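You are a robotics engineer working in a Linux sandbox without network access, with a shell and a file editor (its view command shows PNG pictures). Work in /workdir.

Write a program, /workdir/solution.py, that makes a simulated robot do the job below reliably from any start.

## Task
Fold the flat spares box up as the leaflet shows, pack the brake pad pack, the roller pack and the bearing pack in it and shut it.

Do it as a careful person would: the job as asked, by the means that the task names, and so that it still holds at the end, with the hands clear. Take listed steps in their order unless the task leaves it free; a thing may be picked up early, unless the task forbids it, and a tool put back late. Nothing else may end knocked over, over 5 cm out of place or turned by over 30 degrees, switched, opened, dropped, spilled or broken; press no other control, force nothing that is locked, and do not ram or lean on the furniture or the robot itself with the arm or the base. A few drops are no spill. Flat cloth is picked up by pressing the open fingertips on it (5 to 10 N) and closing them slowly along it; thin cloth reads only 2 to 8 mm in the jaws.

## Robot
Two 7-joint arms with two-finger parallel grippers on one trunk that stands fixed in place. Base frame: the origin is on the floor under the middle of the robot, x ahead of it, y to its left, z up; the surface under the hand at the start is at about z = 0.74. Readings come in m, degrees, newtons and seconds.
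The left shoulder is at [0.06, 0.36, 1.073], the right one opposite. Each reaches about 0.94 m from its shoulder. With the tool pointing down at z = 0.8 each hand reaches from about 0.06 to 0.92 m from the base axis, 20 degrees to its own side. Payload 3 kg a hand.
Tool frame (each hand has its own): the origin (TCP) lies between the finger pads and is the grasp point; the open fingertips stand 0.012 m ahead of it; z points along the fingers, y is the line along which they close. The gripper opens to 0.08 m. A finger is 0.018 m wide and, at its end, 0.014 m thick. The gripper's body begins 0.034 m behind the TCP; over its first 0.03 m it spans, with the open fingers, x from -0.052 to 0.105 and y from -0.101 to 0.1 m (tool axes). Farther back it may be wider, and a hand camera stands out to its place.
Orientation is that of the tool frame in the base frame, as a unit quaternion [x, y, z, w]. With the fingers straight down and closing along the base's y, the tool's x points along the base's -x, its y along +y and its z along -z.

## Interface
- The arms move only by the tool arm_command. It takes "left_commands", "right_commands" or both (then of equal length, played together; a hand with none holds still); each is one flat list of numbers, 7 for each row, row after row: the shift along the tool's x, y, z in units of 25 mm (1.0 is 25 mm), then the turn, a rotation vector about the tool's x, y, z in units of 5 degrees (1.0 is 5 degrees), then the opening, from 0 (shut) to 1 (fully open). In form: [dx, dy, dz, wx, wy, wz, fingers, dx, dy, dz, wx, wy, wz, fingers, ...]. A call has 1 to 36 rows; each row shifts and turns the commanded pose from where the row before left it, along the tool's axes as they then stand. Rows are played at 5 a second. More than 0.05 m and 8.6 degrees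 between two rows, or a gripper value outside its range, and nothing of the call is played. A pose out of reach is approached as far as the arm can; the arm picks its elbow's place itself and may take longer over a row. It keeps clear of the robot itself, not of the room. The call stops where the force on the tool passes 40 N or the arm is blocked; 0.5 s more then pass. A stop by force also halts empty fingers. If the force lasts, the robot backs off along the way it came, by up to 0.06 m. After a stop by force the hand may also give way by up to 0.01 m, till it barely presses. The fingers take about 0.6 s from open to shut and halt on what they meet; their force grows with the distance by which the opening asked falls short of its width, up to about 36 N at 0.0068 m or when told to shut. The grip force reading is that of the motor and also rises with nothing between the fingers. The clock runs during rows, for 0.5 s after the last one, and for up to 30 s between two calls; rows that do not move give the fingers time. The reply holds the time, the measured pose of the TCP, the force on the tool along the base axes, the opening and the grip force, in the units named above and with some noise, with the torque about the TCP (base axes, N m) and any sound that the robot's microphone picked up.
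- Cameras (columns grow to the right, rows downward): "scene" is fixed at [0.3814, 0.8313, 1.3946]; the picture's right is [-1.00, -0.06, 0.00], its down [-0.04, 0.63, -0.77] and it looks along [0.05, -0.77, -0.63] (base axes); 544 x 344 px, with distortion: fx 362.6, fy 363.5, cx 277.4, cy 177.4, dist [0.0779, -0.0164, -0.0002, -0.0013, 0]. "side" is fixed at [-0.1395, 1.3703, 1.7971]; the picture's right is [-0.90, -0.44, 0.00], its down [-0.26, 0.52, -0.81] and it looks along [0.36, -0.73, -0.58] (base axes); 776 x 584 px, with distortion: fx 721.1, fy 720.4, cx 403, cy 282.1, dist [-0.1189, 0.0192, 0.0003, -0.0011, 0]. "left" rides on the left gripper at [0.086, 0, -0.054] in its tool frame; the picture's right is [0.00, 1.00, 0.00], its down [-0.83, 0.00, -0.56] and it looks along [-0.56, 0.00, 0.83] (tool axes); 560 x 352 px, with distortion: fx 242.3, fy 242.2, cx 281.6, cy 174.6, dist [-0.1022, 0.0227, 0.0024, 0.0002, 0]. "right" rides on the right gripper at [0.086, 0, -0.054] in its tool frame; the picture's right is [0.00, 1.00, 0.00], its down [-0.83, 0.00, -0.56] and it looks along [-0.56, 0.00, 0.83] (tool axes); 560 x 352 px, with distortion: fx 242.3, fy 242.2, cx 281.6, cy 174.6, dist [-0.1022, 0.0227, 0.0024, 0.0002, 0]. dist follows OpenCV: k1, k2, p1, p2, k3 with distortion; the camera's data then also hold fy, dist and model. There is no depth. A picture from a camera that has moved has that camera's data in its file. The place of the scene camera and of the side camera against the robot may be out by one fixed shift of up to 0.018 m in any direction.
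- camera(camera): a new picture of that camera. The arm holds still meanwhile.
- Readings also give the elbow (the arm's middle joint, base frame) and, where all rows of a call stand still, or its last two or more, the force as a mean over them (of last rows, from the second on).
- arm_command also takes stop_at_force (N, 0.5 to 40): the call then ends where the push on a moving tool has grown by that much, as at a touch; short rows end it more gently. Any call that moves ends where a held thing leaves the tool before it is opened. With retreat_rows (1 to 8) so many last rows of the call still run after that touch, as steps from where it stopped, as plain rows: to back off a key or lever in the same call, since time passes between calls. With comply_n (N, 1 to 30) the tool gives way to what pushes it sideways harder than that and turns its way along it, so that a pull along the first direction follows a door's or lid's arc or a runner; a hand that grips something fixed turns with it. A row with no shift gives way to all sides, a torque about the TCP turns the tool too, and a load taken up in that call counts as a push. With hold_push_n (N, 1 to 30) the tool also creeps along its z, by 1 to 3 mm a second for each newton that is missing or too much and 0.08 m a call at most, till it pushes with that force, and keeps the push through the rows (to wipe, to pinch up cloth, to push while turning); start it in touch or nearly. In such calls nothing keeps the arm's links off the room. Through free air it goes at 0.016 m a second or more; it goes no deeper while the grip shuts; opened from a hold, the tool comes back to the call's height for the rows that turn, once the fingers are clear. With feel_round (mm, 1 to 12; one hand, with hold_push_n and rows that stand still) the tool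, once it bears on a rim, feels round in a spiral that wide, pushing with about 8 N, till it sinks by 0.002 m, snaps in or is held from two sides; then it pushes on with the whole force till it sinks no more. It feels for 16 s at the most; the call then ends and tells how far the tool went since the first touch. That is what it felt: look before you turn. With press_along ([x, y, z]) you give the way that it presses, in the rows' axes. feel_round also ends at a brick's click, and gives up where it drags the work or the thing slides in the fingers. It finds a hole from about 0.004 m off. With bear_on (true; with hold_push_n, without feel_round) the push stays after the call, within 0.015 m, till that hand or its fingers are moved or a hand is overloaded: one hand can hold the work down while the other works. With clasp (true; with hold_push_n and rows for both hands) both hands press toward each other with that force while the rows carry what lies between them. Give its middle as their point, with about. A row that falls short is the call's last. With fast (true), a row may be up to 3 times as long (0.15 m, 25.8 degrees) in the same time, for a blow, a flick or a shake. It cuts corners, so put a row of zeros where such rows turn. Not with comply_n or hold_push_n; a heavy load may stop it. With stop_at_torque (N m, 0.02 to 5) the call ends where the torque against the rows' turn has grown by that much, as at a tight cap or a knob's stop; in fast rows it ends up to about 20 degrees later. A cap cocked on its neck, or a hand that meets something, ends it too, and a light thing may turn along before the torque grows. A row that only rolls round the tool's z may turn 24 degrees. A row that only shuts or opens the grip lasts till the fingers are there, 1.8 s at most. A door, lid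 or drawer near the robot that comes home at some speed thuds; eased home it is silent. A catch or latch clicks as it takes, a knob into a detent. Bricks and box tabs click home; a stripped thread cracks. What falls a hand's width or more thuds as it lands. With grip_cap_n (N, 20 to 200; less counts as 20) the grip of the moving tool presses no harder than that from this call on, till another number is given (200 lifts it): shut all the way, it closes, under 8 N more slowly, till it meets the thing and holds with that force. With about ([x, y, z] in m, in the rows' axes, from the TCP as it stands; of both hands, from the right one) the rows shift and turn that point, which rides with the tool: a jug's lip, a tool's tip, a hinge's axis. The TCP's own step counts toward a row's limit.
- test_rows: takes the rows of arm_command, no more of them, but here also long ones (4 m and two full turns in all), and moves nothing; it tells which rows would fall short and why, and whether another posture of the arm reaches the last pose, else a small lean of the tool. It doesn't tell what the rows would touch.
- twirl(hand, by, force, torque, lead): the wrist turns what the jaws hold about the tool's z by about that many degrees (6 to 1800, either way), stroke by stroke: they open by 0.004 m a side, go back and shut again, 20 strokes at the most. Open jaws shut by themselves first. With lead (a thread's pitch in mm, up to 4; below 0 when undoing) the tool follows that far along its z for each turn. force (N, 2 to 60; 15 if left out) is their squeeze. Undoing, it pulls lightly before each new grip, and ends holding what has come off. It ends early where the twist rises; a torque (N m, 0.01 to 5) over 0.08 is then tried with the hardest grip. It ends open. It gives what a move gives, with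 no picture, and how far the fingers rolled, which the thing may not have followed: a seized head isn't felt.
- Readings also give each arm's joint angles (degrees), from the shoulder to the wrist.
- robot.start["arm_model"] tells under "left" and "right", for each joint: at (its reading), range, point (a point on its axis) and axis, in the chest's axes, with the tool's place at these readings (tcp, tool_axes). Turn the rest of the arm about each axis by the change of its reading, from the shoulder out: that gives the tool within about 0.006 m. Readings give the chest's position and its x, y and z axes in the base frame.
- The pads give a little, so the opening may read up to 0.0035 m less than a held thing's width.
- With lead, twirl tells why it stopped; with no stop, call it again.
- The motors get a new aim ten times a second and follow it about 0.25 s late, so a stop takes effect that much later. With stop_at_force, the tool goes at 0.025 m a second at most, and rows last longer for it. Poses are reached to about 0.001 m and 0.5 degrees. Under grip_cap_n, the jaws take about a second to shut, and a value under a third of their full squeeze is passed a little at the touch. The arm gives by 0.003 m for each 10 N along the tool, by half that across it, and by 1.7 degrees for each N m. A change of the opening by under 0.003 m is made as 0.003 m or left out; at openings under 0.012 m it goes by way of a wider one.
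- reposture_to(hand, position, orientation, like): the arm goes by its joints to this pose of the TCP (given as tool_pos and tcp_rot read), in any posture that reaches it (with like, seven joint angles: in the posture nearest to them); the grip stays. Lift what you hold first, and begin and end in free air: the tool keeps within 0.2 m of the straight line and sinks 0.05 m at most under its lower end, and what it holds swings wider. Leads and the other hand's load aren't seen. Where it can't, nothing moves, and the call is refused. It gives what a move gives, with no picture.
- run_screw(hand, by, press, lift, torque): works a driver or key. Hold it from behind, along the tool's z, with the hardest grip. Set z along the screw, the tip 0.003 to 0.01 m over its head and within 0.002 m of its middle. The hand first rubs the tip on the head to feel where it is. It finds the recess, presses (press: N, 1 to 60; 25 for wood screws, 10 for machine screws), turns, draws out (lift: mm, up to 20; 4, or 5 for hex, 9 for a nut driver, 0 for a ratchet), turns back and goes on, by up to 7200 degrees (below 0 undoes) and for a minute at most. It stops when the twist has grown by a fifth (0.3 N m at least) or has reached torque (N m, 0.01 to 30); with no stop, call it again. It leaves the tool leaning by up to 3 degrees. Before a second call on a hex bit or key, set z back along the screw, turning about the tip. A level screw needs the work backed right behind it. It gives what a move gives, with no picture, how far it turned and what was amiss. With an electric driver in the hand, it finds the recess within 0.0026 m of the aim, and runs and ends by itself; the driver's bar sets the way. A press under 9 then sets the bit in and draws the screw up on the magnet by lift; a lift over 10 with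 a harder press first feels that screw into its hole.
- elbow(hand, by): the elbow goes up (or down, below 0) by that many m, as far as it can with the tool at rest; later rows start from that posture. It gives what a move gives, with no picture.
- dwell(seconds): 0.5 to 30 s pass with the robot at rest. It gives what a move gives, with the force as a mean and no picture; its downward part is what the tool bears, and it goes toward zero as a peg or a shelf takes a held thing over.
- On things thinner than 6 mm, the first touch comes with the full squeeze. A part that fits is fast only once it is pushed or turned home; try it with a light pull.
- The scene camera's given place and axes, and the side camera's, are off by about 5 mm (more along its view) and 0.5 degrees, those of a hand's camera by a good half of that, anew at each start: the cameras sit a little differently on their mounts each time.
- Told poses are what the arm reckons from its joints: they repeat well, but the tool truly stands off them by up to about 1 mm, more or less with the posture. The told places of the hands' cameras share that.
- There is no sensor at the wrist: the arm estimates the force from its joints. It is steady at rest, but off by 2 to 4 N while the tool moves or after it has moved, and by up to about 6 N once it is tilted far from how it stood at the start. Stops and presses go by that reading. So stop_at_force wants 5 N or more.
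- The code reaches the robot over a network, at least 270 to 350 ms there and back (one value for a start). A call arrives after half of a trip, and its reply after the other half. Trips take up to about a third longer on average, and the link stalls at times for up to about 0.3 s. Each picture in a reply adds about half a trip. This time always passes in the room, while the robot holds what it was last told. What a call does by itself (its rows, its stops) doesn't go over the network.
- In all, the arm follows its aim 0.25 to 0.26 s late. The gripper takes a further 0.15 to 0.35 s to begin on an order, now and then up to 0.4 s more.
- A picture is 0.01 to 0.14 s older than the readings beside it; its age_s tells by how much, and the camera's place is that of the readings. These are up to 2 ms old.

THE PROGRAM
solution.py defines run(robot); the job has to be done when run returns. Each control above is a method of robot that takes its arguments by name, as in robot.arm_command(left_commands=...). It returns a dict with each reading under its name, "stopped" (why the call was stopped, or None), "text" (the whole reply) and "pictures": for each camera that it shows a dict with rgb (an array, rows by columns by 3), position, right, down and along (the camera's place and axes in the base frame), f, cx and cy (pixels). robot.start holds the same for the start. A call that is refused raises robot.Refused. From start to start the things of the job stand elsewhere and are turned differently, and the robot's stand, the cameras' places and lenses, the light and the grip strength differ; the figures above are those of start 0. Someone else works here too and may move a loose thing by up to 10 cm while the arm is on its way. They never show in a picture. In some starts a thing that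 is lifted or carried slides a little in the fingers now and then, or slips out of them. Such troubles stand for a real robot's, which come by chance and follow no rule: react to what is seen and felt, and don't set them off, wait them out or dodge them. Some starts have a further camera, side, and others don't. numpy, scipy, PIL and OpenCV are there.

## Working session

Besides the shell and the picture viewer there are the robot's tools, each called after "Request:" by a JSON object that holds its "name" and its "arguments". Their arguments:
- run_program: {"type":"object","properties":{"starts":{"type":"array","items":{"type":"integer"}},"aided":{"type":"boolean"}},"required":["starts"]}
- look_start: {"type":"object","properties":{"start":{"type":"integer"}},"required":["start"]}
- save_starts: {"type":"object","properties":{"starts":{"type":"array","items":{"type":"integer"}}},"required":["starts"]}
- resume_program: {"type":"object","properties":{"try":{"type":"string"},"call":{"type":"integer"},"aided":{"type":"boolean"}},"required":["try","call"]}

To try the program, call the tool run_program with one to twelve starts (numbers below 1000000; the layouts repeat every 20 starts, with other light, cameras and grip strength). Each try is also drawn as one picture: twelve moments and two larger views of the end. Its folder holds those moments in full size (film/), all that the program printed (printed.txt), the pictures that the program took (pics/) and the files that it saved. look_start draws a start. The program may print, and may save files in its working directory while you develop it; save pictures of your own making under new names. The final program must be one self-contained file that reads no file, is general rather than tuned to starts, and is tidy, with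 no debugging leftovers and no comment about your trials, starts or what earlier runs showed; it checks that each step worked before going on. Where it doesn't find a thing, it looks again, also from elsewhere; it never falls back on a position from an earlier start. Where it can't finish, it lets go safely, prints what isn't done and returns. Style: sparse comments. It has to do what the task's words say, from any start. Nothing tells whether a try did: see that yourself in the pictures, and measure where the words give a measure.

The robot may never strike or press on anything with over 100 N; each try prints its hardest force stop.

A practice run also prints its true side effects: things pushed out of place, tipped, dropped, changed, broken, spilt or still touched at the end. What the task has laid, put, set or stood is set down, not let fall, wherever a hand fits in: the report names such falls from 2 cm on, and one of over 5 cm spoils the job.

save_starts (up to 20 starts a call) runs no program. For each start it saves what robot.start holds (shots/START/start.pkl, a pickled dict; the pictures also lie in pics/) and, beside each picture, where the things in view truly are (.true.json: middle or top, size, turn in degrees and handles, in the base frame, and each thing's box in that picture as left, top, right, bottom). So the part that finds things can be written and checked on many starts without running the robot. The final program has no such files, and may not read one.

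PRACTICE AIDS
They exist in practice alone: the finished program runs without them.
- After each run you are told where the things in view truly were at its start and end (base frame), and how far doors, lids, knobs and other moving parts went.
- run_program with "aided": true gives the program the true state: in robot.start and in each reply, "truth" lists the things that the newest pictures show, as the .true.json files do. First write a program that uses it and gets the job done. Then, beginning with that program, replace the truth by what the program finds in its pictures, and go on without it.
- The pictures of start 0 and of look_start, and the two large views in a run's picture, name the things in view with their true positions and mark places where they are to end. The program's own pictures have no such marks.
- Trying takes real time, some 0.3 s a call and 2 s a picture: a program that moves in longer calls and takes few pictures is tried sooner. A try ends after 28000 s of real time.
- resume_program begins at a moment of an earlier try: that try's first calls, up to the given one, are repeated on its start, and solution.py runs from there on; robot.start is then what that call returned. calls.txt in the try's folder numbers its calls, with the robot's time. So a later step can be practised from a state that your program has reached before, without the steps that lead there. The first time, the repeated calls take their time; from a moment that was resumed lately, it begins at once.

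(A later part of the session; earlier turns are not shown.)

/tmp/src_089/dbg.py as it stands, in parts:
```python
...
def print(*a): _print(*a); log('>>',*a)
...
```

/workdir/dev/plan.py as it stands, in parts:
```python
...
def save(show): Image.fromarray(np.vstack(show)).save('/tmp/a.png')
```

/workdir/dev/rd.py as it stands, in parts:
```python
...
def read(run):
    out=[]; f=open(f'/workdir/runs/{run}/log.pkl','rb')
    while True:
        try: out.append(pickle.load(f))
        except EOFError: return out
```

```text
truly, at the start (base frame, m): flat spares box middle [0.433, 0.325, 0.741], turned -14.0 degrees; brake pad pack middle [0.382, -0.042, 0.75], turned -139.0 degrees; flat spares box inside top [0.434, 0.327, 0.743], turned -14.0 degrees; roller pack middle [0.515, -0.186, 0.75], turned -29.0 degrees; bearing pack middle [0.544, 0.027, 0.749], turned 91.0 degrees; flat spares box right back ear middle [0.575, 0.406, 0.741], turned to 0.0 degrees (shut 90.0, open 0.0); leaflet middle [0.713, 0.267, 0.873], turned -88.0 degrees; flat spares box back wall middle [0.46, 0.435, 0.741], turned to -0.0 degrees (shut 90.0, open 0.0); flat spares box right side middle [0.548, 0.296, 0.741], turned to 0.0 degrees (shut 90.0, open 0.0); flat spares box right lid wing middle [0.592, 0.517, 0.741], turned to 0.0 degrees (shut 90.0, open 0.0); flat spares box lid middle [0.486, 0.54, 0.741], turned to 0.0 degrees (shut 90.0, open 0.0); flat spares box left back ear middle [0.346, 0.463, 0.741], turned to 0.0 degrees (shut 90.0, open 0.0); flat spares box right front ear middle [0.521, 0.187, 0.741], turned to -0.0 degrees (shut 90.0, open 0.0); flat spares box left side middle [0.318, 0.353, 0.741], turned to 0.0 degrees (shut 90.0, open 0.0); flat spares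 box front wall middle [0.406, 0.215, 0.741], turned to -0.0 degrees (shut 90.0, open 0.0); flat spares box left lid wing middle [0.383, 0.569, 0.741], turned to 0.0 degrees (shut 90.0, open 0.0)
truly, at the end (base frame, m): flat spares box middle [0.48, 0.009, 0.741], turned 8.0 degrees; brake pad pack middle [0.51, -0.012, 0.753], turned -81.0 degrees; flat spares box inside top [0.48, 0.01, 0.743], turned 8.0 degrees; roller pack middle [0.442, -0.012, 0.753], turned -172.0 degrees; bearing pack middle [0.474, 0.056, 0.752], turned 98.0 degrees; flat spares box wall top middle [0.492, -0.074, 0.794], turned to 91.1 degrees (shut 90.0, open 0.0); flat spares box front wall middle [0.493, -0.077, 0.768], turned to 89.5 degrees (shut 90.0, open 0.0); flat spares box lid flap middle [0.491, -0.066, 0.771], turned to 85.7 degrees (shut 90.0, open 0.0); flat spares box inner wall middle [0.492, -0.071, 0.768], turned to 89.1 degrees (shut 90.0, open 0.0); flat spares box left front ear middle [0.43, -0.083, 0.768], turned to 89.6 degrees (shut 90.0, open 0.0); flat spares box right front ear middle [0.554, -0.065, 0.768], turned to 89.6 degrees (shut 90.0, open 0.0); flat spares box lid middle [0.479, 0.016, 0.794], turned to 93.0 degrees (shut 90.0, open 0.0); flat spares box left lid wing middle [0.394, 0.0, 0.773], turned to 90.3 degrees (shut 90.0, open 0.0); flat spares box right lid wing middle [0.566, 0.025, 0.773], turned to 89.4 degrees (shut 90.0, open 0.0); flat spares box left side middle [0.389, -0.004, 0.768], turned to 89.4 degrees (shut 90.0, open 0.0); flat spares box right side middle [0.571, 0.022, 0.768], turned to 89.4 degrees (shut 90.0, open 0.0)
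truly, parts that move: flat spares box right back ear turns from 90 (shut) to 0 (open) degrees: 0 at the start, -61.2 to 156.5 on the way, 89.5 at the end; flat spares box back wall turns from 90 (shut) to 0 (open) degrees: -0 at the start, -1 to 90.5 on the way, 87.6 at the end; flat spares box right side turns from 90 (shut) to 0 (open) degrees: 0 at the start, 0 to 156.2 on the way, 89.4 at the end; flat spares box right lid wing turns from 90 (shut) to 0 (open) degrees: 0 at the start, 0 to 151.1 on the way, 89.4 at the end; flat spares box lid turns from 90 (shut) to 0 (open) degrees: 0 at the start, -1.1 to 93.1 on the way, 93 at the end; flat spares box left back ear turns from 90 (shut) to 0 (open) degrees: 0 at the start, -68.4 to 157.8 on the way, 89.5 at the end; flat spares box right front ear turns from 90 (shut) to 0 (open) degrees: -0 at the start, -63.3 to 139.4 on the way, 89.6 at the end; flat spares box left side turns from 90 (shut) to 0 (open) degrees: 0 at the start, 0 to 157.8 on the way, 89.4 at the end
Not done yet: move the roller pack out of the way (the roller pack is not in the fingers).
Not done yet: slide the blank within reach of both hands.
The box is folded, packed and shut.

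start 169: the program ran to its end; ended at 1175 s after 550 calls; force stops 0; side effects: none; picture: runs/109_start169/film.png
truly, at the start (base frame, m): flat spares box middle [0.503, 0.165, 0.741], turned -19.0 degrees; brake pad pack middle [0.49, -0.122, 0.75], turned -40.0 degrees; flat spares box inside top [0.504, 0.167, 0.743], turned -19.0 degrees; roller pack middle [0.671, -0.195, 0.75], turned -165.0 degrees; bearing pack middle [0.681, -0.019, 0.749], turned -18.0 degrees; flat spares box back wall middle [0.54, 0.272, 0.741], turned to -0.0 degrees (shut 90.0, open 0.0); flat spares box right side middle [0.615, 0.127, 0.741], turned to 0.0 degrees (shut 90.0, open 0.0); flat spares box right back ear middle [0.652, 0.233, 0.741], turned to 0.0 degrees (shut 90.0, open 0.0); flat spares box left side middle [0.392, 0.204, 0.741], turned to 0.0 degrees (shut 90.0, open 0.0); flat spares box left back ear middle [0.429, 0.31, 0.741], turned to 0.0 degrees (shut 90.0, open 0.0); flat spares box front wall middle [0.466, 0.058, 0.741], turned to -0.0 degrees (shut 90.0, open 0.0); flat spares box lid middle [0.576, 0.374, 0.741], turned to 0.0 degrees (shut 90.0, open 0.0); flat spares box wall top middle [0.457, 0.03, 0.741], turned to -0.0 degrees (shut 90.0, open 0.0); flat spares box right front ear middle [0.578, 0.02, 0.741], turned to -0.0 degrees (shut 90.0, open 0.0); flat spares box right lid wing middle [0.678, 0.342, 0.741], turned to 0.0 degrees (shut 90.0, open 0.0); flat spares box left front ear middle [0.355, 0.097, 0.741], turned to -0.0 degrees (shut 90.0, open 0.0)
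truly, at the end (base frame, m): flat spares box middle [0.48, 0.01, 0.741], turned 8.0 degrees; brake pad pack middle [0.509, -0.009, 0.753], turned -81.0 degrees; flat spares box inside top [0.48, 0.012, 0.743], turned 8.0 degrees; roller pack middle [0.441, -0.012, 0.753], turned -172.0 degrees; bearing pack middle [0.472, 0.058, 0.752], turned 7.0 degrees; flat spares box wall top middle [0.492, -0.072, 0.794], turned to 90.8 degrees (shut 90.0, open 0.0); flat spares box front wall middle [0.492, -0.076, 0.768], turned to 89.5 degrees (shut 90.0, open 0.0); flat spares box lid flap middle [0.491, -0.065, 0.771], turned to 85.8 degrees (shut 90.0, open 0.0); flat spares box inner wall middle [0.491, -0.069, 0.768], turned to 89.5 degrees (shut 90.0, open 0.0); flat spares box left front ear middle [0.43, -0.081, 0.768], turned to 89.6 degrees (shut 90.0, open 0.0); flat spares box right front ear middle [0.554, -0.063, 0.768], turned to 89.6 degrees (shut 90.0, open 0.0); flat spares box lid middle [0.479, 0.017, 0.794], turned to 92.8 degrees (shut 90.0, open 0.0); flat spares box left lid wing middle [0.393, 0.002, 0.773], turned to 90.0 degrees (shut 90.0, open 0.0); flat spares box right lid wing middle [0.566, 0.027, 0.773], turned to 88.7 degrees (shut 90.0, open 0.0); flat spares box left side middle [0.389, -0.003, 0.768], turned to 89.4 degrees (shut 90.0, open 0.0); flat spares box right side middle [0.571, 0.023, 0.768], turned to 89.4 degrees (shut 90.0, open 0.0)
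truly, parts that move: flat spares box back wall turns from 90 (shut) to 0 (open) degrees: -0 at the start, -0.3 to 90.5 on the way, 87.6 at the end; flat spares box right side turns from 90 (shut) to 0 (open) degrees: 0 at the start, 0 to 156.1 on the way, 89.4 at the end; flat spares box right back ear turns from 90 (shut) to 0 (open) degrees: 0 at the start, -61.5 to 158.6 on the way, 89.5 at the end; flat spares box left side turns from 90 (shut) to 0 (open) degrees: 0 at the start, 0 to 157.8 on the way, 89.4 at the end; flat spares box left back ear turns from 90 (shut) to 0 (open) degrees: 0 at the start, -68.4 to 160.1 on the way, 89.5 at the end; flat spares box front wall turns from 90 (shut) to 0 (open) degrees: -0 at the start, -0.6 to 91.1 on the way, 89.5 at the end; flat spares box lid turns from 90 (shut) to 0 (open) degrees: 0 at the start, -1.1 to 92.9 on the way, 92.8 at the end; flat spares box wall top turns from 90 (shut) to 0 (open) degrees: -0 at the start, -0.2 to 92.2 on the way, 90.8 at the end
Not done yet: slide the blank within reach of both hands.
Not done yet: fold up the front wall.
Not done yet: fold up the front wall (the box is not seen where it should be).
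Not done yet: fold up the front wall.
Not done yet: fold up the back wall (the brake pad pack has been moved close to the box).
The box is folded, packed and shut.
```

View /workdir/runs/109_start169/film.png

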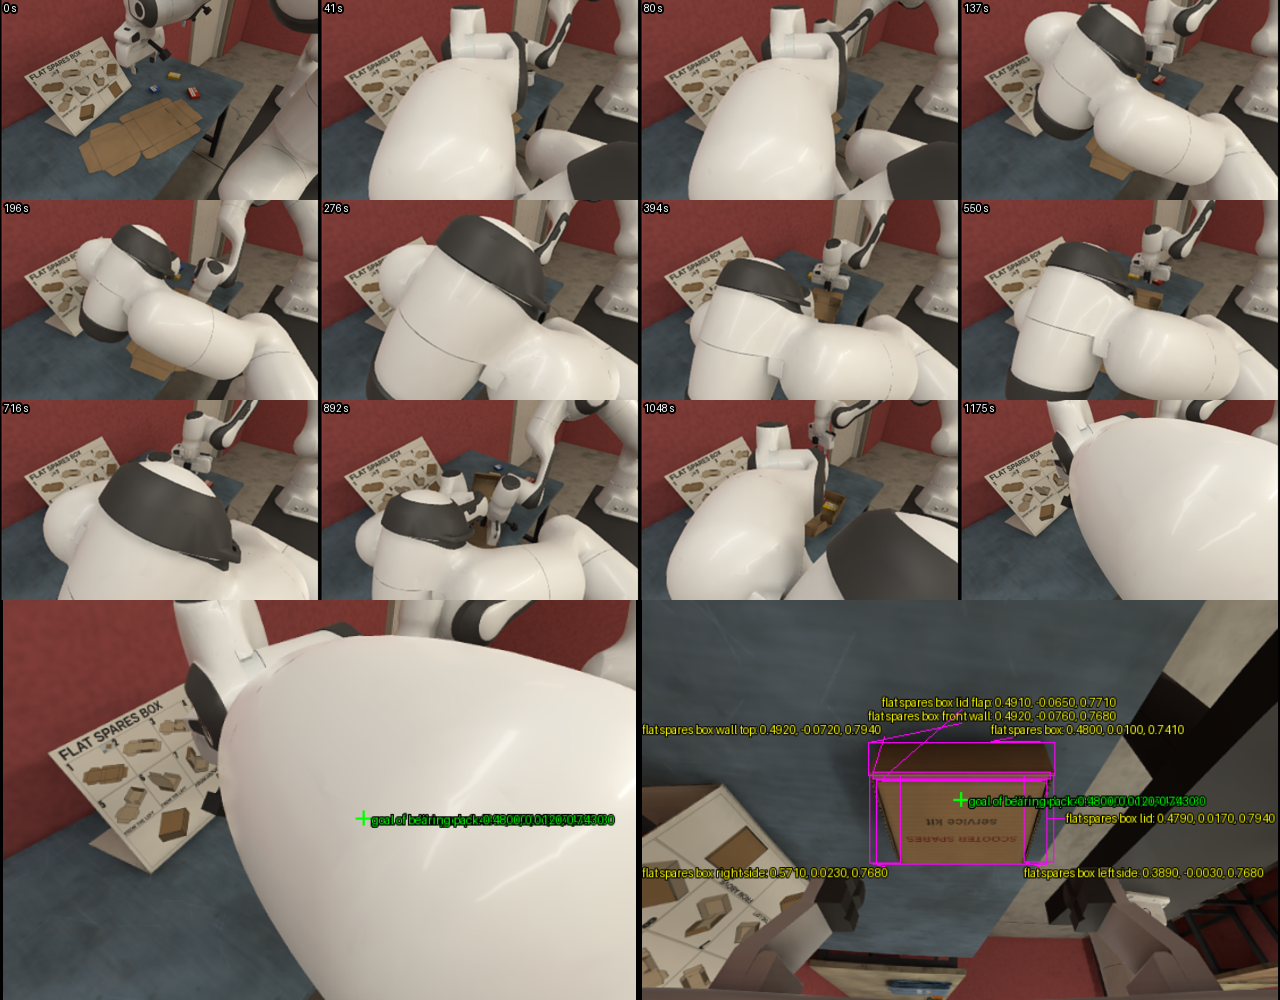

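```bash
cd /workdir; ls runs/109_start169/film | tail -4; python3 - <<'EOF'
from PIL import Image
import glob
ims=[]
for s in range(160,170):
    f=sorted(glob.glob(f'runs/109_start{s}/pics/*_right.png'))[-1]
    ims.append(Image.open(f).convert('RGB').resize((392,246)))
W=Image.new('RGB',(392*4,246*3))
for i,im in enumerate(ims): W.paste(im,(392*(i%4),246*(i//4)))
W.save('/tmp/a.png')
EOF
```

```text
08_716s.png
09_892s.png
10_1048s.png
11_1175s.png
```

View /tmp/a.png

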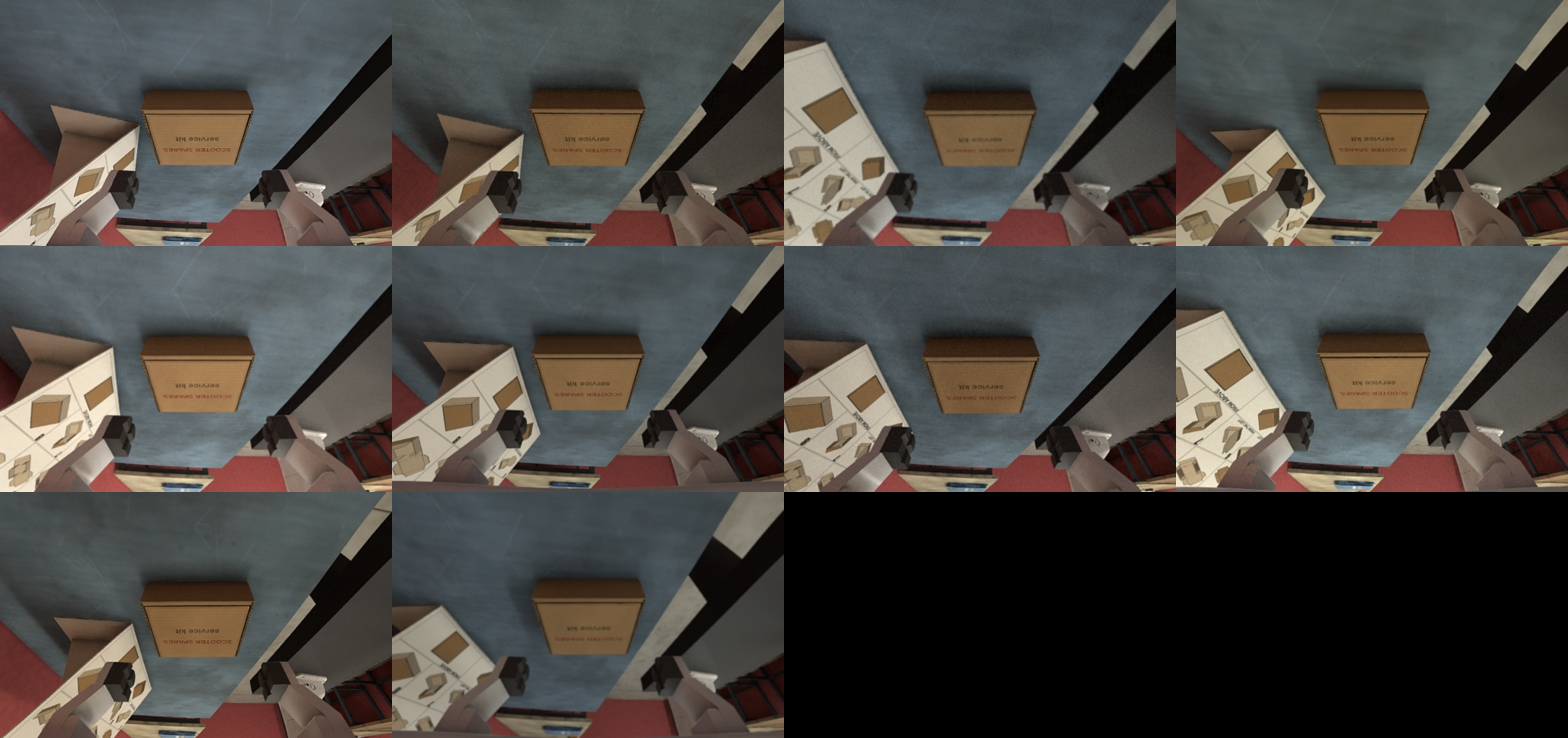

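```bash
cd /workdir; cmp solution.py dev/final_109.py && echo same; grep -n '#' solution.py | grep -v '^[0-9]*:# ---' | cut -c1-170; grep -n 'open(\|pickle\|truth\|imwrite\|\.save' solution.py; awk 'length>125' solution.py | wc -l; python3 - <<'EOF'
import ast,re
src=open('/workdir/solution.py').read(); t=ast.parse(src)
names=[n.name for n in ast.walk(t) if isinstance(n,(ast.FunctionDef,ast.ClassDef))]
names+=[x.id for n in t.body if isinstance(n,ast.Assign) for tg in n.targets for x in ast.walk(tg) if isinstance(x,ast.Name)]
print('unused:',[n for n in names if len(re.findall(r'\b'+n+r'\b',src))<2])
EOF
sed -n '/^def see_pack/,/^# -* folding/p' solution.py
```

```text
same
200:        # Card that shifts in the jaws, or jerks under the hand that holds it down, stops a move with nothing amiss.
330:# Parent, a point of the crease, its axis, and the outline in the flat blank. The angles of the base and of the back
331:# wall are those against the table, about the crease between them.
469:        # A fluted face shows as a bar that is dark, at least in its holes.
578:# Size, and a test for the pack's colour in log red, green and blue.
1021:# Where each pack goes in the tray, and the hand's azimuth.
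1154:# The folding hand; a point of the crease and the way to the free edge; the panel's length; how far it is bent over and
1155:# how far it has to stay; where the other hand presses (x, y, azimuth, lean, gap).
1261:        # At the end the finger slides toward the crease, which keeps the tabs high enough to clear the base.
1271:        # The outer finger stands the wall up, and the other one comes down on the curled part from above.
0
unused: ['run', '__setitem__']
def see_pack(job, name, expected=None):
    """The pack, by its outline; its colour alone will do where it is expected."""
    views, tray = job.views(['right']), footprint(job.box.outlines()[:1])
    if expected and all(np.linalg.norm(spot - expected.at) > 25 for spot, _ in sightings(views[0], name, expected.at[2])):
        expected = None
    return (find_pack(name, views, job.table.top & ~tray, 0, job.box.bodies())
            or find_pack(name, views, tray, CARD, job.box.bodies()) or expected)


def search_pack(job, name):
    job.set_frame()
    job.rise(130, ['right'])
    for p, R in (([470, -200, 290], OVERHEAD), ([480, -60, 250], att(-90)), ([420, -330, 290], OVERHEAD),
                 ([560, -250, 290], att(180)), ([400, -250, 250], att(-20))):
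        reach_over(job, p, R)
        pack = see_pack(job, name)
        if pack:
            return pack
    raise Trouble(f'the {name} is nowhere in sight')


def grip_for(job, pack):
    """Azimuth, lean and width of the grip that keeps clearest of the other things and is within the arm's reach."""
    things = distance(footprint([p.corners() for p in job.packs.values() if p.name != pack.name] + job.box.outlines()[:1]))
    options = []
    for quarter in range(4):
        az, width = wrap(pack.yaw + 90 * quarter + 90) - 90, pack.size[1 - quarter % 2]
        for lean in (0, -12, 12, -20, 20):
            R = att(az, lean)
            fingers = pack.at + block((-9, 9), (-width / 2 - 22, width / 2 + 22), (0,)) @ R.T
            hand = pack.at + np.vstack([block((-31, 31), (-102, 102), (-47,)), block((-52, 110), (-20, 20), (-52,))]) @ R.T
            wrist = np.linalg.norm((pack.at - 219 * R[:, 2] - SHOULDER['right'])[:2])
            spare = np.array([2 * things[cells(fingers)].min() - 16, wrist - 298, 100 - abs(az + 100), 55 - width,
                              (job.table.from_leaflet[cells(hand)] + 0.5 * hand[:, 2]).min() - 20])
            options.append((np.minimum(spare, 0).sum() - 0.5 * abs(lean) - 0.01 * abs(az + 110), az, lean, width))
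    return max(options)[1:]


def take_pack(job, name):
    """Comes down on the pack in stages, looking each time, since it may have been moved."""
    job.set_frame()
    job.rise(CARRY, ['right'])
    stages = [130, 55]
    for _ in range(7):
        pack = job.packs[name]
        az, lean, width = grip_for(job, pack)
        reach_over(job, [*pack.at[:2], stages[0]], att(az, lean), min(80, width + 22))
        seen = job.packs[name] = see_pack(job, name) or search_pack(job, name)
        if np.linalg.norm(seen.at - pack.at) > 12 or job.aim('right')[0][2] > 140:
            job.rise(130, ['right'])
            stages = [130, 55]
        elif len(stages) == 1:
            break
        else:
            stages.pop(0)
    else:
        raise Trouble(f'the {name} does not keep its place')
    az, (x, y, z) = az + wrap(seen.yaw - az, 90), seen.at - seen.size * Z / 2
    job.go('right', way([x, y, z + seen.size[2] + 10], att(az, lean)))
    if job.go('right', way([x, y, z + GRIP]), step=5, options=dict(stop_at_force=14)):
        raise Trouble(f'a finger met something beside the {name}')
    job.go('right', way(gap=0), STILL, options=dict(grip_cap_n=30))
    job.load = Load(seen, width, az, lean)
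    check_load(job)
    job.go('right', way([x, y, z + 25]), way([x, y, CARRY]), step=15)
    check_load(job)


def check_load(job):
    pack, width, *_ = job.load
    if not width - 6 < job.gap('right') < width + 3:
        job.load = None
        job.go('right', way(gap=min(80, width + 22)), STILL, STILL)
        job.rise(130, ['right'])
        job.packs[pack.name] = see_pack(job, pack.name) or search_pack(job, pack.name)
        raise Trouble(f'the {pack.name} is not in the fingers')


def put_pack(job, x, y, az, floor=0):
    """Sets the held pack down at this place of the table and finds it there."""
    pack, width, _, lean = job.load
    job.set_frame()
    job.rise(CARRY, ['right'])
    reach_over(job, [x, y, CARRY], att(az, lean))
    check_load(job)
    gently = dict(stop_at_force=14)
    if not job.go('right', way([x, y, floor + GRIP + 9]), step=5, options=gently):
        job.go('right', way([x, y, floor + GRIP - 0.7]), STILL, step=1.5, options=gently)
    if job.tip('right')[0][2] > floor + GRIP + 30:
        raise Trouble(f'the {pack.name} came down on a wall')
    job.load = None
    job.go('right', way(gap=width + 7), STILL, STILL, way([x, y, 130]))
    expected = Pack(pack.name, [x, y, floor + pack.size[2] / 2], az, pack.size)
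    job.packs[pack.name] = see_pack(job, pack.name, expected) or search_pack(job, pack.name)


def put_aside(job):
    pack, table = job.load.pack, job.table
    others = distance(footprint([p.corners() for p in job.packs.values() if p.name != pack.name]))
    reach = np.linalg.norm((GRID - SHOULDER['right'])[..., :2], axis=2)
    spare = np.min([job.bench.apart(job.box) - 48, others - 62, table.from_edge - 45, table.from_leaflet - 110,
                    reach - 335, (reach - 335) / 5, 680 - reach, -100 - GRID[..., 1], np.full(reach.shape, 15)], axis=0)
    score = spare - 0.04 * np.linalg.norm(GRID - pack.at, axis=2)
    put_pack(job, *GRID[np.unravel_index(score.argmax(), score.shape)][:2], np.clip(job.load.az, -160, -90))


def in_the_way(job, name):
    return job.bench.apart(job.box)[cells(job.packs[name].corners())].min() < 0


def clear_away(job, name):
    if in_the_way(job, name) and not job.load:
        job.set_frame()
        job.rise(130)
        job.go('left', way([420, 300, 260], att(90)))
        take_pack(job, name)
    if job.load:
        put_aside(job)
    job.set_frame(*job.box.place())
    return not in_the_way(job, name)


# Where each pack goes in the tray, and the hand's azimuth.
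SLOTS = {'brake pad pack': (27, -24, -90), 'roller pack': (-41, -16, -180), 'bearing pack': (0, 48, -90)}


def is_packed(job, name):
    corners = (job.packs[name].corners() - job.box.state[:3]) @ rot(Z, job.box.state[3])
    return (np.abs(corners - [0, 3, 0]).max(0) < [94, 86, 54]).all()


def pack_in(job, name):
    if job.load:
        put_aside(job)
    if is_packed(job, name):
        return True
    take_pack(job, name)
    if job.load.lean:
        put_aside(job)
        take_pack(job, name)
    (x, y, yaw), (u, v, az) = job.box.place(), SLOTS[name]
    put_pack(job, *(np.array([x, y, 0]) + rot(Z, yaw) @ [u, v, 0])[:2], yaw + az, CARD)
    return is_packed(job, name)


# ---------------------------------------------------------------- folding
```

Request:
{"name": "run_program", "arguments": {"starts": [170,171,172,173,174,175,176,177,178,179]}}

```text
start 170: the program ran to its end; ended at 918 s after 409 calls; force stops 0; side effects: none; picture: runs/110_start170/film.png
truly, at the start (base frame, m): flat spares box middle [0.407, 0.083, 0.741], turned 10.0 degrees; brake pad pack middle [0.447, -0.259, 0.75], turned 27.0 degrees; flat spares box inside top [0.407, 0.085, 0.743], turned 10.0 degrees; roller pack middle [0.554, -0.22, 0.75], turned 171.0 degrees; bearing pack middle [0.447, -0.158, 0.749], turned 86.0 degrees; leaflet middle [0.823, 0.163, 0.873], turned -95.0 degrees; flat spares box right back ear middle [0.505, 0.214, 0.741], turned to 0.0 degrees (shut 90.0, open 0.0); flat spares box right side middle [0.524, 0.103, 0.741], turned to 0.0 degrees (shut 90.0, open 0.0); flat spares box right lid wing middle [0.476, 0.323, 0.741], turned to 0.0 degrees (shut 90.0, open 0.0); flat spares box right front ear middle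 [0.542, -0.008, 0.741], turned to -0.0 degrees (shut 90.0, open 0.0); flat spares box inner wall middle [0.436, -0.087, 0.741], turned to -0.0 degrees (shut 90.0, open 0.0); flat spares box back wall middle [0.389, 0.195, 0.741], turned to -0.0 degrees (shut 90.0, open 0.0); flat spares box wall top middle [0.431, -0.058, 0.741], turned to -0.0 degrees (shut 90.0, open 0.0); flat spares box lid middle [0.371, 0.301, 0.741], turned to 0.0 degrees (shut 90.0, open 0.0); flat spares box front wall middle [0.426, -0.028, 0.741], turned to -0.0 degrees (shut 90.0, open 0.0)
truly, at the end (base frame, m): flat spares box middle [0.483, 0.009, 0.741], turned 8.0 degrees; brake pad pack middle [0.514, -0.013, 0.753], turned 98.0 degrees; flat spares box inside top [0.483, 0.011, 0.743], turned 8.0 degrees; roller pack middle [0.445, -0.014, 0.753], turned -172.0 degrees; bearing pack middle [0.478, 0.058, 0.752], turned 98.0 degrees; flat spares box wall top middle [0.495, -0.073, 0.794], turned to 91.0 degrees (shut 90.0, open 0.0); flat spares box front wall middle [0.495, -0.077, 0.768], turned to 89.5 degrees (shut 90.0, open 0.0); flat spares box lid flap middle [0.494, -0.066, 0.771], turned to 85.6 degrees (shut 90.0, open 0.0); flat spares box inner wall middle [0.494, -0.07, 0.768], turned to 89.4 degrees (shut 90.0, open 0.0); flat spares box left front ear middle [0.433, -0.082, 0.768], turned to 89.6 degrees (shut 90.0, open 0.0); flat spares box right front ear middle [0.556, -0.065, 0.768], turned to 89.6 degrees (shut 90.0, open 0.0); flat spares box lid middle [0.482, 0.016, 0.794], turned to 92.9 degrees (shut 90.0, open 0.0); flat spares box left lid wing middle [0.396, 0.001, 0.773], turned to 89.4 degrees (shut 90.0, open 0.0); flat spares box right lid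 wing middle [0.569, 0.025, 0.773], turned to 90.0 degrees (shut 90.0, open 0.0); flat spares box left side middle [0.392, -0.003, 0.768], turned to 89.4 degrees (shut 90.0, open 0.0); flat spares box right side middle [0.574, 0.022, 0.768], turned to 89.4 degrees (shut 90.0, open 0.0)
truly, parts that move: flat spares box right back ear turns from 90 (shut) to 0 (open) degrees: 0 at the start, -61.7 to 161.2 on the way, 89.7 at the end; flat spares box right side turns from 90 (shut) to 0 (open) degrees: 0 at the start, 0 to 156.7 on the way, 89.4 at the end; flat spares box right lid wing turns from 90 (shut) to 0 (open) degrees: 0 at the start, 0 to 152.4 on the way, 90 at the end; flat spares box right front ear turns from 90 (shut) to 0 (open) degrees: -0 at the start, -64.7 to 137.2 on the way, 89.6 at the end; flat spares box inner wall turns from 90 (shut) to 0 (open) degrees: -0 at the start, -0.6 to 120.2 on the way, 89.4 at the end; flat spares box back wall turns from 90 (shut) to 0 (open) degrees: -0 at the start, -0.9 to 90.5 on the way, 87.6 at the end; flat spares box wall top turns from 90 (shut) to 0 (open) degrees: -0 at the start, -0.9 to 91.1 on the way, 91 at the end; flat spares box lid turns from 90 (shut) to 0 (open) degrees: 0 at the start, -1.1 to 93 on the way, 92.9 at the end
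The box is folded, packed and shut.

start 171: the program ran to its end; ended at 980 s after 436 calls; force stops 0; side effects: none; picture: runs/110_start171/film.png
truly, at the start (base frame, m): flat spares box middle [0.538, 0.15, 0.741], turned -28.0 degrees; brake pad pack middle [0.437, -0.236, 0.75], turned -109.0 degrees; flat spares box inside top [0.539, 0.151, 0.743], turned -28.0 degrees; roller pack middle [0.652, -0.15, 0.75], turned -123.0 degrees; bearing pack middle [0.563, -0.179, 0.749], turned -94.0 degrees; flat spares box left side middle [0.434, 0.205, 0.741], turned to 0.0 degrees (shut 90.0, open 0.0); flat spares box back wall middle [0.591, 0.25, 0.741], turned to -0.0 degrees (shut 90.0, open 0.0); flat spares box left back ear middle [0.486, 0.304, 0.741], turned to 0.0 degrees (shut 90.0, open 0.0); flat spares box front wall middle [0.485, 0.05, 0.741], turned to -0.0 degrees (shut 90.0, open 0.0); flat spares box left front ear middle [0.381, 0.105, 0.741], turned to -0.0 degrees (shut 90.0, open 0.0); flat spares box right side middle [0.643, 0.095, 0.741], turned to 0.0 degrees (shut 90.0, open 0.0); flat spares box wall top middle [0.472, 0.023, 0.741], turned to -0.0 degrees (shut 90.0, open 0.0); flat spares box right back ear middle [0.695, 0.195, 0.741], turned to 0.0 degrees (shut 90.0, open 0.0); flat spares box lid middle [0.641, 0.346, 0.741], turned to 0.0 degrees (shut 90.0, open 0.0); flat spares box left lid wing middle [0.547, 0.399, 0.741], turned to 0.0 degrees (shut 90.0, open 0.0); flat spares box inner wall middle [0.458, -0.003, 0.741], turned to -0.0 degrees (shut 90.0, open 0.0)
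truly, at the end (base frame, m): flat spares box middle [0.533, 0.01, 0.741], turned 9.0 degrees; brake pad pack middle [0.563, -0.011, 0.753], turned -81.0 degrees; flat spares box inside top [0.533, 0.011, 0.743], turned 9.0 degrees; roller pack middle [0.492, -0.014, 0.753], turned -170.0 degrees; bearing pack middle [0.525, 0.056, 0.752], turned -82.0 degrees; flat spares box wall top middle [0.545, -0.073, 0.794], turned to 91.2 degrees (shut 90.0, open 0.0); flat spares box front wall middle [0.546, -0.076, 0.768], turned to 89.5 degrees (shut 90.0, open 0.0); flat spares box lid flap middle [0.544, -0.065, 0.771], turned to 85.8 degrees (shut 90.0, open 0.0); flat spares box inner wall middle [0.545, -0.07, 0.768], turned to 89.3 degrees (shut 90.0, open 0.0); flat spares box left front ear middle [0.484, -0.082, 0.768], turned to 89.6 degrees (shut 90.0, open 0.0); flat spares box right front ear middle [0.607, -0.064, 0.768], turned to 89.6 degrees (shut 90.0, open 0.0); flat spares box lid middle [0.532, 0.017, 0.794], turned to 92.7 degrees (shut 90.0, open 0.0); flat spares box left lid wing middle [0.447, 0.0, 0.773], turned to 90.4 degrees (shut 90.0, open 0.0); flat spares box right lid wing middle [0.619, 0.026, 0.773], turned to 89.7 degrees (shut 90.0, open 0.0); flat spares box left side middle [0.442, -0.004, 0.768], turned to 89.5 degrees (shut 90.0, open 0.0); flat spares box right side middle [0.624, 0.023, 0.768], turned to 89.4 degrees (shut 90.0, open 0.0)
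truly, parts that move: flat spares box left side turns from 90 (shut) to 0 (open) degrees: 0 at the start, 0 to 157.7 on the way, 89.5 at the end; flat spares box back wall turns from 90 (shut) to 0 (open) degrees: -0 at the start, -1.2 to 90.5 on the way, 87.6 at the end; flat spares box left back ear turns from 90 (shut) to 0 (open) degrees: 0 at the start, -68.1 to 157.2 on the way, 89.5 at the end; flat spares box front wall turns from 90 (shut) to 0 (open) degrees: -0 at the start, -0 to 91.1 on the way, 89.5 at the end; flat spares box left front ear turns from 90 (shut) to 0 (open) degrees: -0 at the start, -68.2 to 138.3 on the way, 89.6 at the end; flat spares box right side turns from 90 (shut) to 0 (open) degrees: 0 at the start, 0 to 156.5 on the way, 89.4 at the end; flat spares box wall top turns from 90 (shut) to 0 (open) degrees: -0 at the start, -0.2 to 92.4 on the way, 91.2 at the end; flat spares box right back ear turns from 90 (shut) to 0 (open) degrees: 0 at the start, -62.6 to 157.2 on the way, 89.5 at the end
Not done yet: slide the blank within reach of both hands.
The box is folded, packed and shut.

start 172: the program ran to its end; ended at 1043 s after 470 calls; force stops 3, the hardest at 40 N; side effects: none; picture: runs/110_start172/film.png
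truly, at the start (base frame, m): flat spares box middle [0.414, 0.204, 0.741], turned 11.0 degrees; brake pad pack middle [0.306, -0.018, 0.75], turned -65.0 degrees; flat spares box inside top [0.414, 0.206, 0.743], turned 11.0 degrees; roller pack middle [0.348, -0.141, 0.75], turned 43.0 degrees; bearing pack middle [0.459, -0.095, 0.749], turned -122.0 degrees; leaflet middle [0.715, 0.253, 0.873], turned -92.0 degrees; flat spares box right side middle [0.53, 0.227, 0.741], turned to 0.0 degrees (shut 90.0, open 0.0); flat spares box right back ear middle [0.508, 0.338, 0.741], turned to 0.0 degrees (shut 90.0, open 0.0); flat spares box right front ear middle [0.552, 0.117, 0.741], turned to -0.0 degrees (shut 90.0, open 0.0); flat spares box right lid wing middle [0.477, 0.446, 0.741], turned to 0.0 degrees (shut 90.0, open 0.0); flat spares box back wall middle [0.393, 0.316, 0.741], turned to -0.0 degrees (shut 90.0, open 0.0); flat spares box front wall middle [0.436, 0.093, 0.741], turned to -0.0 degrees (shut 90.0, open 0.0); flat spares box lid middle [0.372, 0.422, 0.741], turned to 0.0 degrees (shut 90.0, open 0.0); flat spares box inner wall middle [0.447, 0.035, 0.741], turned to -0.0 degrees (shut 90.0, open 0.0); flat spares box wall top middle [0.442, 0.064, 0.741], turned to -0.0 degrees (shut 90.0, open 0.0); flat spares box left side middle [0.298, 0.182, 0.741], turned to 0.0 degrees (shut 90.0, open 0.0)
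truly, at the end (base frame, m): flat spares box middle [0.483, 0.012, 0.741], turned 8.0 degrees; brake pad pack middle [0.514, -0.009, 0.753], turned -82.0 degrees; flat spares box inside top [0.483, 0.014, 0.743], turned 8.0 degrees; bearing pack middle [0.476, 0.059, 0.752], turned -83.0 degrees; flat spares box wall top middle [0.495, -0.071, 0.794], turned to 91.3 degrees (shut 90.0, open 0.0); flat spares box front wall middle [0.495, -0.074, 0.768], turned to 89.5 degrees (shut 90.0, open 0.0); flat spares box inner wall middle [0.494, -0.067, 0.768], turned to 89.1 degrees (shut 90.0, open 0.0); flat spares box lid flap middle [0.494, -0.063, 0.769], turned to 85.0 degrees (shut 90.0, open 0.0); flat spares box left front ear middle [0.433, -0.079, 0.768], turned to 89.6 degrees (shut 90.0, open 0.0); flat spares box right front ear middle [0.557, -0.062, 0.768], turned to 89.6 degrees (shut 90.0, open 0.0); flat spares box lid middle [0.482, 0.019, 0.793], turned to 93.5 degrees (shut 90.0, open 0.0); flat spares box left lid wing middle [0.396, 0.004, 0.772], turned to 89.1 degrees (shut 90.0, open 0.0); flat spares box right lid wing middle [0.569, 0.029, 0.772], turned to 88.8 degrees (shut 90.0, open 0.0); flat spares box left side middle [0.392, -0.001, 0.768], turned to 89.5 degrees (shut 90.0, open 0.0); flat spares box right side middle [0.574, 0.025, 0.768], turned to 89.5 degrees (shut 90.0, open 0.0); flat spares box back wall middle [0.47, 0.099, 0.768], turned to 87.7 degrees (shut 90.0, open 0.0)
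truly, parts that move: flat spares box right side turns from 90 (shut) to 0 (open) degrees: 0 at the start, 0 to 156.2 on the way, 89.5 at the end; flat spares box right back ear turns from 90 (shut) to 0 (open) degrees: 0 at the start, -62 to 157.5 on the way, 89.6 at the end; flat spares box right front ear turns from 90 (shut) to 0 (open) degrees: -0 at the start, -63.4 to 136.5 on the way, 89.6 at the end; flat spares box right lid wing turns from 90 (shut) to 0 (open) degrees: 0 at the start, 0 to 150.7 on the way, 88.8 at the end; flat spares box back wall turns from 90 (shut) to 0 (open) degrees: -0 at the start, -0.3 to 90.5 on the way, 87.7 at the end; flat spares box front wall turns from 90 (shut) to 0 (open) degrees: -0 at the start, -0.1 to 91.2 on the way, 89.5 at the end; flat spares box lid turns from 90 (shut) to 0 (open) degrees: 0 at the start, -1.1 to 93.6 on the way, 93.5 at the end; flat spares box inner wall turns from 90 (shut) to 0 (open) degrees: -0 at the start, -0.8 to 121.5 on the way, 89.1 at the end
Not done yet: slide the blank within reach of both hands (stopped in row 9 (left hand): the force on the tool passed its limit at 40 N (the readings are from after the stop); the commanded pose is now the measured one).
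Not done yet: slide the blank within reach of both hands (stopped in row 5 (left hand): the force on the tool passed its limit at 40 N (the readings are from after the stop); the commanded pose is now the measured one).
Not done yet: slide the blank within reach of both hands (stopped in row 15 (left hand): the force on the tool passed its limit at 40 N (the readings are from after the stop); the commanded pose is now the measured one).
The box is folded, packed and shut.

start 173: the program ran to its end; ended at 1037 s after 463 calls; force stops 1, the hardest at 40 N; side effects: none; picture: runs/110_start173/film.png
truly, at the start (base frame, m): flat spares box middle [0.402, 0.223, 0.741], turned 4.0 degrees; brake pad pack middle [0.291, -0.12, 0.75], turned -78.0 degrees; flat spares box inside top [0.402, 0.224, 0.743], turned 4.0 degrees; roller pack middle [0.446, -0.044, 0.75], turned -167.0 degrees; bearing pack middle [0.475, -0.149, 0.749], turned -132.0 degrees; flat spares box back wall middle [0.394, 0.336, 0.741], turned to -0.0 degrees (shut 90.0, open 0.0); flat spares box right back ear middle [0.512, 0.343, 0.741], turned to 0.0 degrees (shut 90.0, open 0.0); flat spares box right side middle [0.52, 0.231, 0.741], turned to 0.0 degrees (shut 90.0, open 0.0); flat spares box lid middle [0.387, 0.444, 0.741], turned to 0.0 degrees (shut 90.0, open 0.0); flat spares box left back ear middle [0.277, 0.327, 0.741], turned to 0.0 degrees (shut 90.0, open 0.0); flat spares box right lid wing middle [0.494, 0.454, 0.741], turned to 0.0 degrees (shut 90.0, open 0.0); flat spares box left side middle [0.284, 0.215, 0.741], turned to 0.0 degrees (shut 90.0, open 0.0); flat spares box inner wall middle [0.414, 0.051, 0.741], turned to -0.0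 degrees (shut 90.0, open 0.0); flat spares box left lid wing middle [0.279, 0.44, 0.741], turned to 0.0 degrees (shut 90.0, open 0.0); flat spares box front wall middle [0.41, 0.11, 0.741], turned to -0.0 degrees (shut 90.0, open 0.0); flat spares box wall top middle [0.412, 0.08, 0.741], turned to -0.0 degrees (shut 90.0, open 0.0)
truly, at the end (base frame, m): flat spares box middle [0.482, 0.008, 0.741], turned 8.0 degrees; brake pad pack middle [0.514, -0.013, 0.753], turned -81.0 degrees; flat spares box inside top [0.482, 0.01, 0.743], turned 8.0 degrees; roller pack middle [0.445, -0.014, 0.753], turned -172.0 degrees; bearing pack middle [0.478, 0.055, 0.752], turned -82.0 degrees; flat spares box wall top middle [0.494, -0.074, 0.794], turned to 92.6 degrees (shut 90.0, open 0.0); flat spares box front wall middle [0.494, -0.078, 0.768], turned to 89.5 degrees (shut 90.0, open 0.0); flat spares box inner wall middle [0.493, -0.071, 0.768], turned to 87.8 degrees (shut 90.0, open 0.0); flat spares box lid flap middle [0.493, -0.067, 0.769], turned to 84.9 degrees (shut 90.0, open 0.0); flat spares box left front ear middle [0.432, -0.083, 0.768], turned to 89.6 degrees (shut 90.0, open 0.0); flat spares box right front ear middle [0.556, -0.066, 0.768], turned to 89.6 degrees (shut 90.0, open 0.0); flat spares box lid middle [0.481, 0.015, 0.793], turned to 93.5 degrees (shut 90.0, open 0.0); flat spares box left lid wing middle [0.396, 0.0, 0.772], turned to 90.1 degrees (shut 90.0, open 0.0); flat spares box right lid wing middle [0.568, 0.024, 0.772], turned to 89.5 degrees (shut 90.0, open 0.0); flat spares box left side middle [0.392, -0.004, 0.768], turned to 89.6 degrees (shut 90.0, open 0.0); flat spares box right side middle [0.573, 0.021, 0.768],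 turned to 89.6 degrees (shut 90.0, open 0.0)
truly, parts that move: flat spares box back wall turns from 90 (shut) to 0 (open) degrees: -0 at the start, -0.9 to 90.5 on the way, 87.7 at the end; flat spares box right back ear turns from 90 (shut) to 0 (open) degrees: 0 at the start, -61.8 to 157.8 on the way, 89.5 at the end; flat spares box right side turns from 90 (shut) to 0 (open) degrees: 0 at the start, 0 to 156.2 on the way, 89.6 at the end; flat spares box lid turns from 90 (shut) to 0 (open) degrees: 0 at the start, -1.2 to 93.6 on the way, 93.5 at the end; flat spares box left back ear turns from 90 (shut) to 0 (open) degrees: 0 at the start, -68.1 to 157.4 on the way, 89.5 at the end; flat spares box right lid wing turns from 90 (shut) to 0 (open) degrees: 0 at the start, 0 to 151.6 on the way, 89.5 at the end; flat spares box left side turns from 90 (shut) to 0 (open) degrees: 0 at the start, 0 to 157.7 on the way, 89.6 at the end; flat spares box inner wall turns from 90 (shut) to 0 (open) degrees: -0 at the start, -0.7 to 121.3 on the way, 87.8 at the end
Not done yet: slide the blank within reach of both hands (stopped in row 15 (left hand): the force on the tool passed its limit at 40 N (the readings are from after the stop); the commanded pose is now the measured one).
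The box is folded, packed and shut.

start 174: the program ran to its end; ended at 1013 s after 445 calls; force stops 0; side effects: none; picture: runs/110_start174/film.png
truly, at the start (base frame, m): flat spares box middle [0.435, 0.184, 0.741], turned 8.0 degrees; brake pad pack middle [0.504, -0.212, 0.75], turned 2.0 degrees; flat spares box inside top [0.435, 0.186, 0.743], turned 8.0 degrees; roller pack middle [0.432, -0.12, 0.75], turned 87.0 degrees; bearing pack middle [0.597, -0.23, 0.749], turned -26.0 degrees; flat spares box right side middle [0.552, 0.201, 0.741], turned to 0.0 degrees (shut 90.0, open 0.0); leaflet middle [0.795, 0.275, 0.873], turned -81.0 degrees; flat spares box right back ear middle [0.536, 0.312, 0.741], turned to 0.0 degrees (shut 90.0, open 0.0); flat spares box right front ear middle [0.568, 0.09, 0.741], turned to -0.0 degrees (shut 90.0, open 0.0); flat spares box back wall middle [0.419, 0.296, 0.741], turned to -0.0 degrees (shut 90.0, open 0.0); flat spares box front wall middle [0.452, 0.072, 0.741], turned to -0.0 degrees (shut 90.0, open 0.0); flat spares box wall top middle [0.456, 0.042, 0.741], turned to -0.0 degrees (shut 90.0, open 0.0); flat spares box inner wall middle [0.46, 0.013, 0.741], turned to -0.0 degrees (shut 90.0, open 0.0); flat spares box right lid wing middle [0.51, 0.422, 0.741], turned to 0.0 degrees (shut 90.0, open 0.0); flat spares box left side middle [0.318, 0.167, 0.741], turned to -0.0 degrees (shut 90.0, open 0.0); flat spares box lid middle [0.404, 0.403, 0.741], turned to -0.0 degrees (shut 90.0, open 0.0)
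truly, at the end (base frame, m): flat spares box middle [0.48, 0.011, 0.741], turned 8.0 degrees; brake pad pack middle [0.51, -0.009, 0.753], turned 98.0 degrees; flat spares box inside top [0.48, 0.013, 0.743], turned 8.0 degrees; roller pack middle [0.44, -0.009, 0.753], turned 8.0 degrees; bearing pack middle [0.473, 0.058, 0.752], turned 8.0 degrees; flat spares box wall top middle [0.492, -0.071, 0.794], turned to 91.1 degrees (shut 90.0, open 0.0); flat spares box front wall middle [0.492, -0.075, 0.768], turned to 89.5 degrees (shut 90.0, open 0.0); flat spares box lid flap middle [0.491, -0.064, 0.771], turned to 85.6 degrees (shut 90.0, open 0.0); flat spares box inner wall middle [0.491, -0.068, 0.768], turned to 89.2 degrees (shut 90.0, open 0.0); flat spares box left front ear middle [0.43, -0.08, 0.768], turned to 89.6 degrees (shut 90.0, open 0.0); flat spares box right front ear middle [0.553, -0.063, 0.768], turned to 89.6 degrees (shut 90.0, open 0.0); flat spares box lid middle [0.479, 0.018, 0.794], turned to 93.0 degrees (shut 90.0, open 0.0); flat spares box left lid wing middle [0.394, 0.003, 0.773], turned to 90.7 degrees (shut 90.0, open 0.0); flat spares box right lid wing middle [0.566, 0.027, 0.773], turned to 89.5 degrees (shut 90.0, open 0.0); flat spares box left side middle [0.389, -0.002, 0.768], turned to 89.4 degrees (shut 90.0, open 0.0); flat spares box right side middle [0.571, 0.024, 0.768], turned to 89.4 degrees (shut 90.0, open 0.0)
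truly, parts that move: flat spares box right side turns from 90 (shut) to 0 (open) degrees: 0 at the start, 0 to 156.1 on the way, 89.4 at the end; flat spares box right back ear turns from 90 (shut) to 0 (open) degrees: 0 at the start, -61.2 to 157 on the way, 89.7 at the end; flat spares box right front ear turns from 90 (shut) to 0 (open) degrees: -0 at the start, -63.1 to 140.4 on the way, 89.6 at the end; flat spares box back wall turns from 90 (shut) to 0 (open) degrees: -0 at the start, -1.3 to 90.5 on the way, 87.7 at the end; flat spares box front wall turns from 90 (shut) to 0 (open) degrees: -0 at the start, -0.1 to 91.2 on the way, 89.5 at the end; flat spares box wall top turns from 90 (shut) to 0 (open) degrees: -0 at the start, -1 to 91.2 on the way, 91.1 at the end; flat spares box inner wall turns from 90 (shut) to 0 (open) degrees: -0 at the start, -0.7 to 120.7 on the way, 89.2 at the end; flat spares box right lid wing turns from 90 (shut) to 0 (open) degrees: 0 at the start, 0 to 151.5 on the way, 89.5 at the end
Not done yet: fold up the near side wall.
The box is folded, packed and shut.

start 175: the program ran to its end; ended at 961 s after 453 calls; force stops 0; side effects: none; picture: runs/110_start175/film.png
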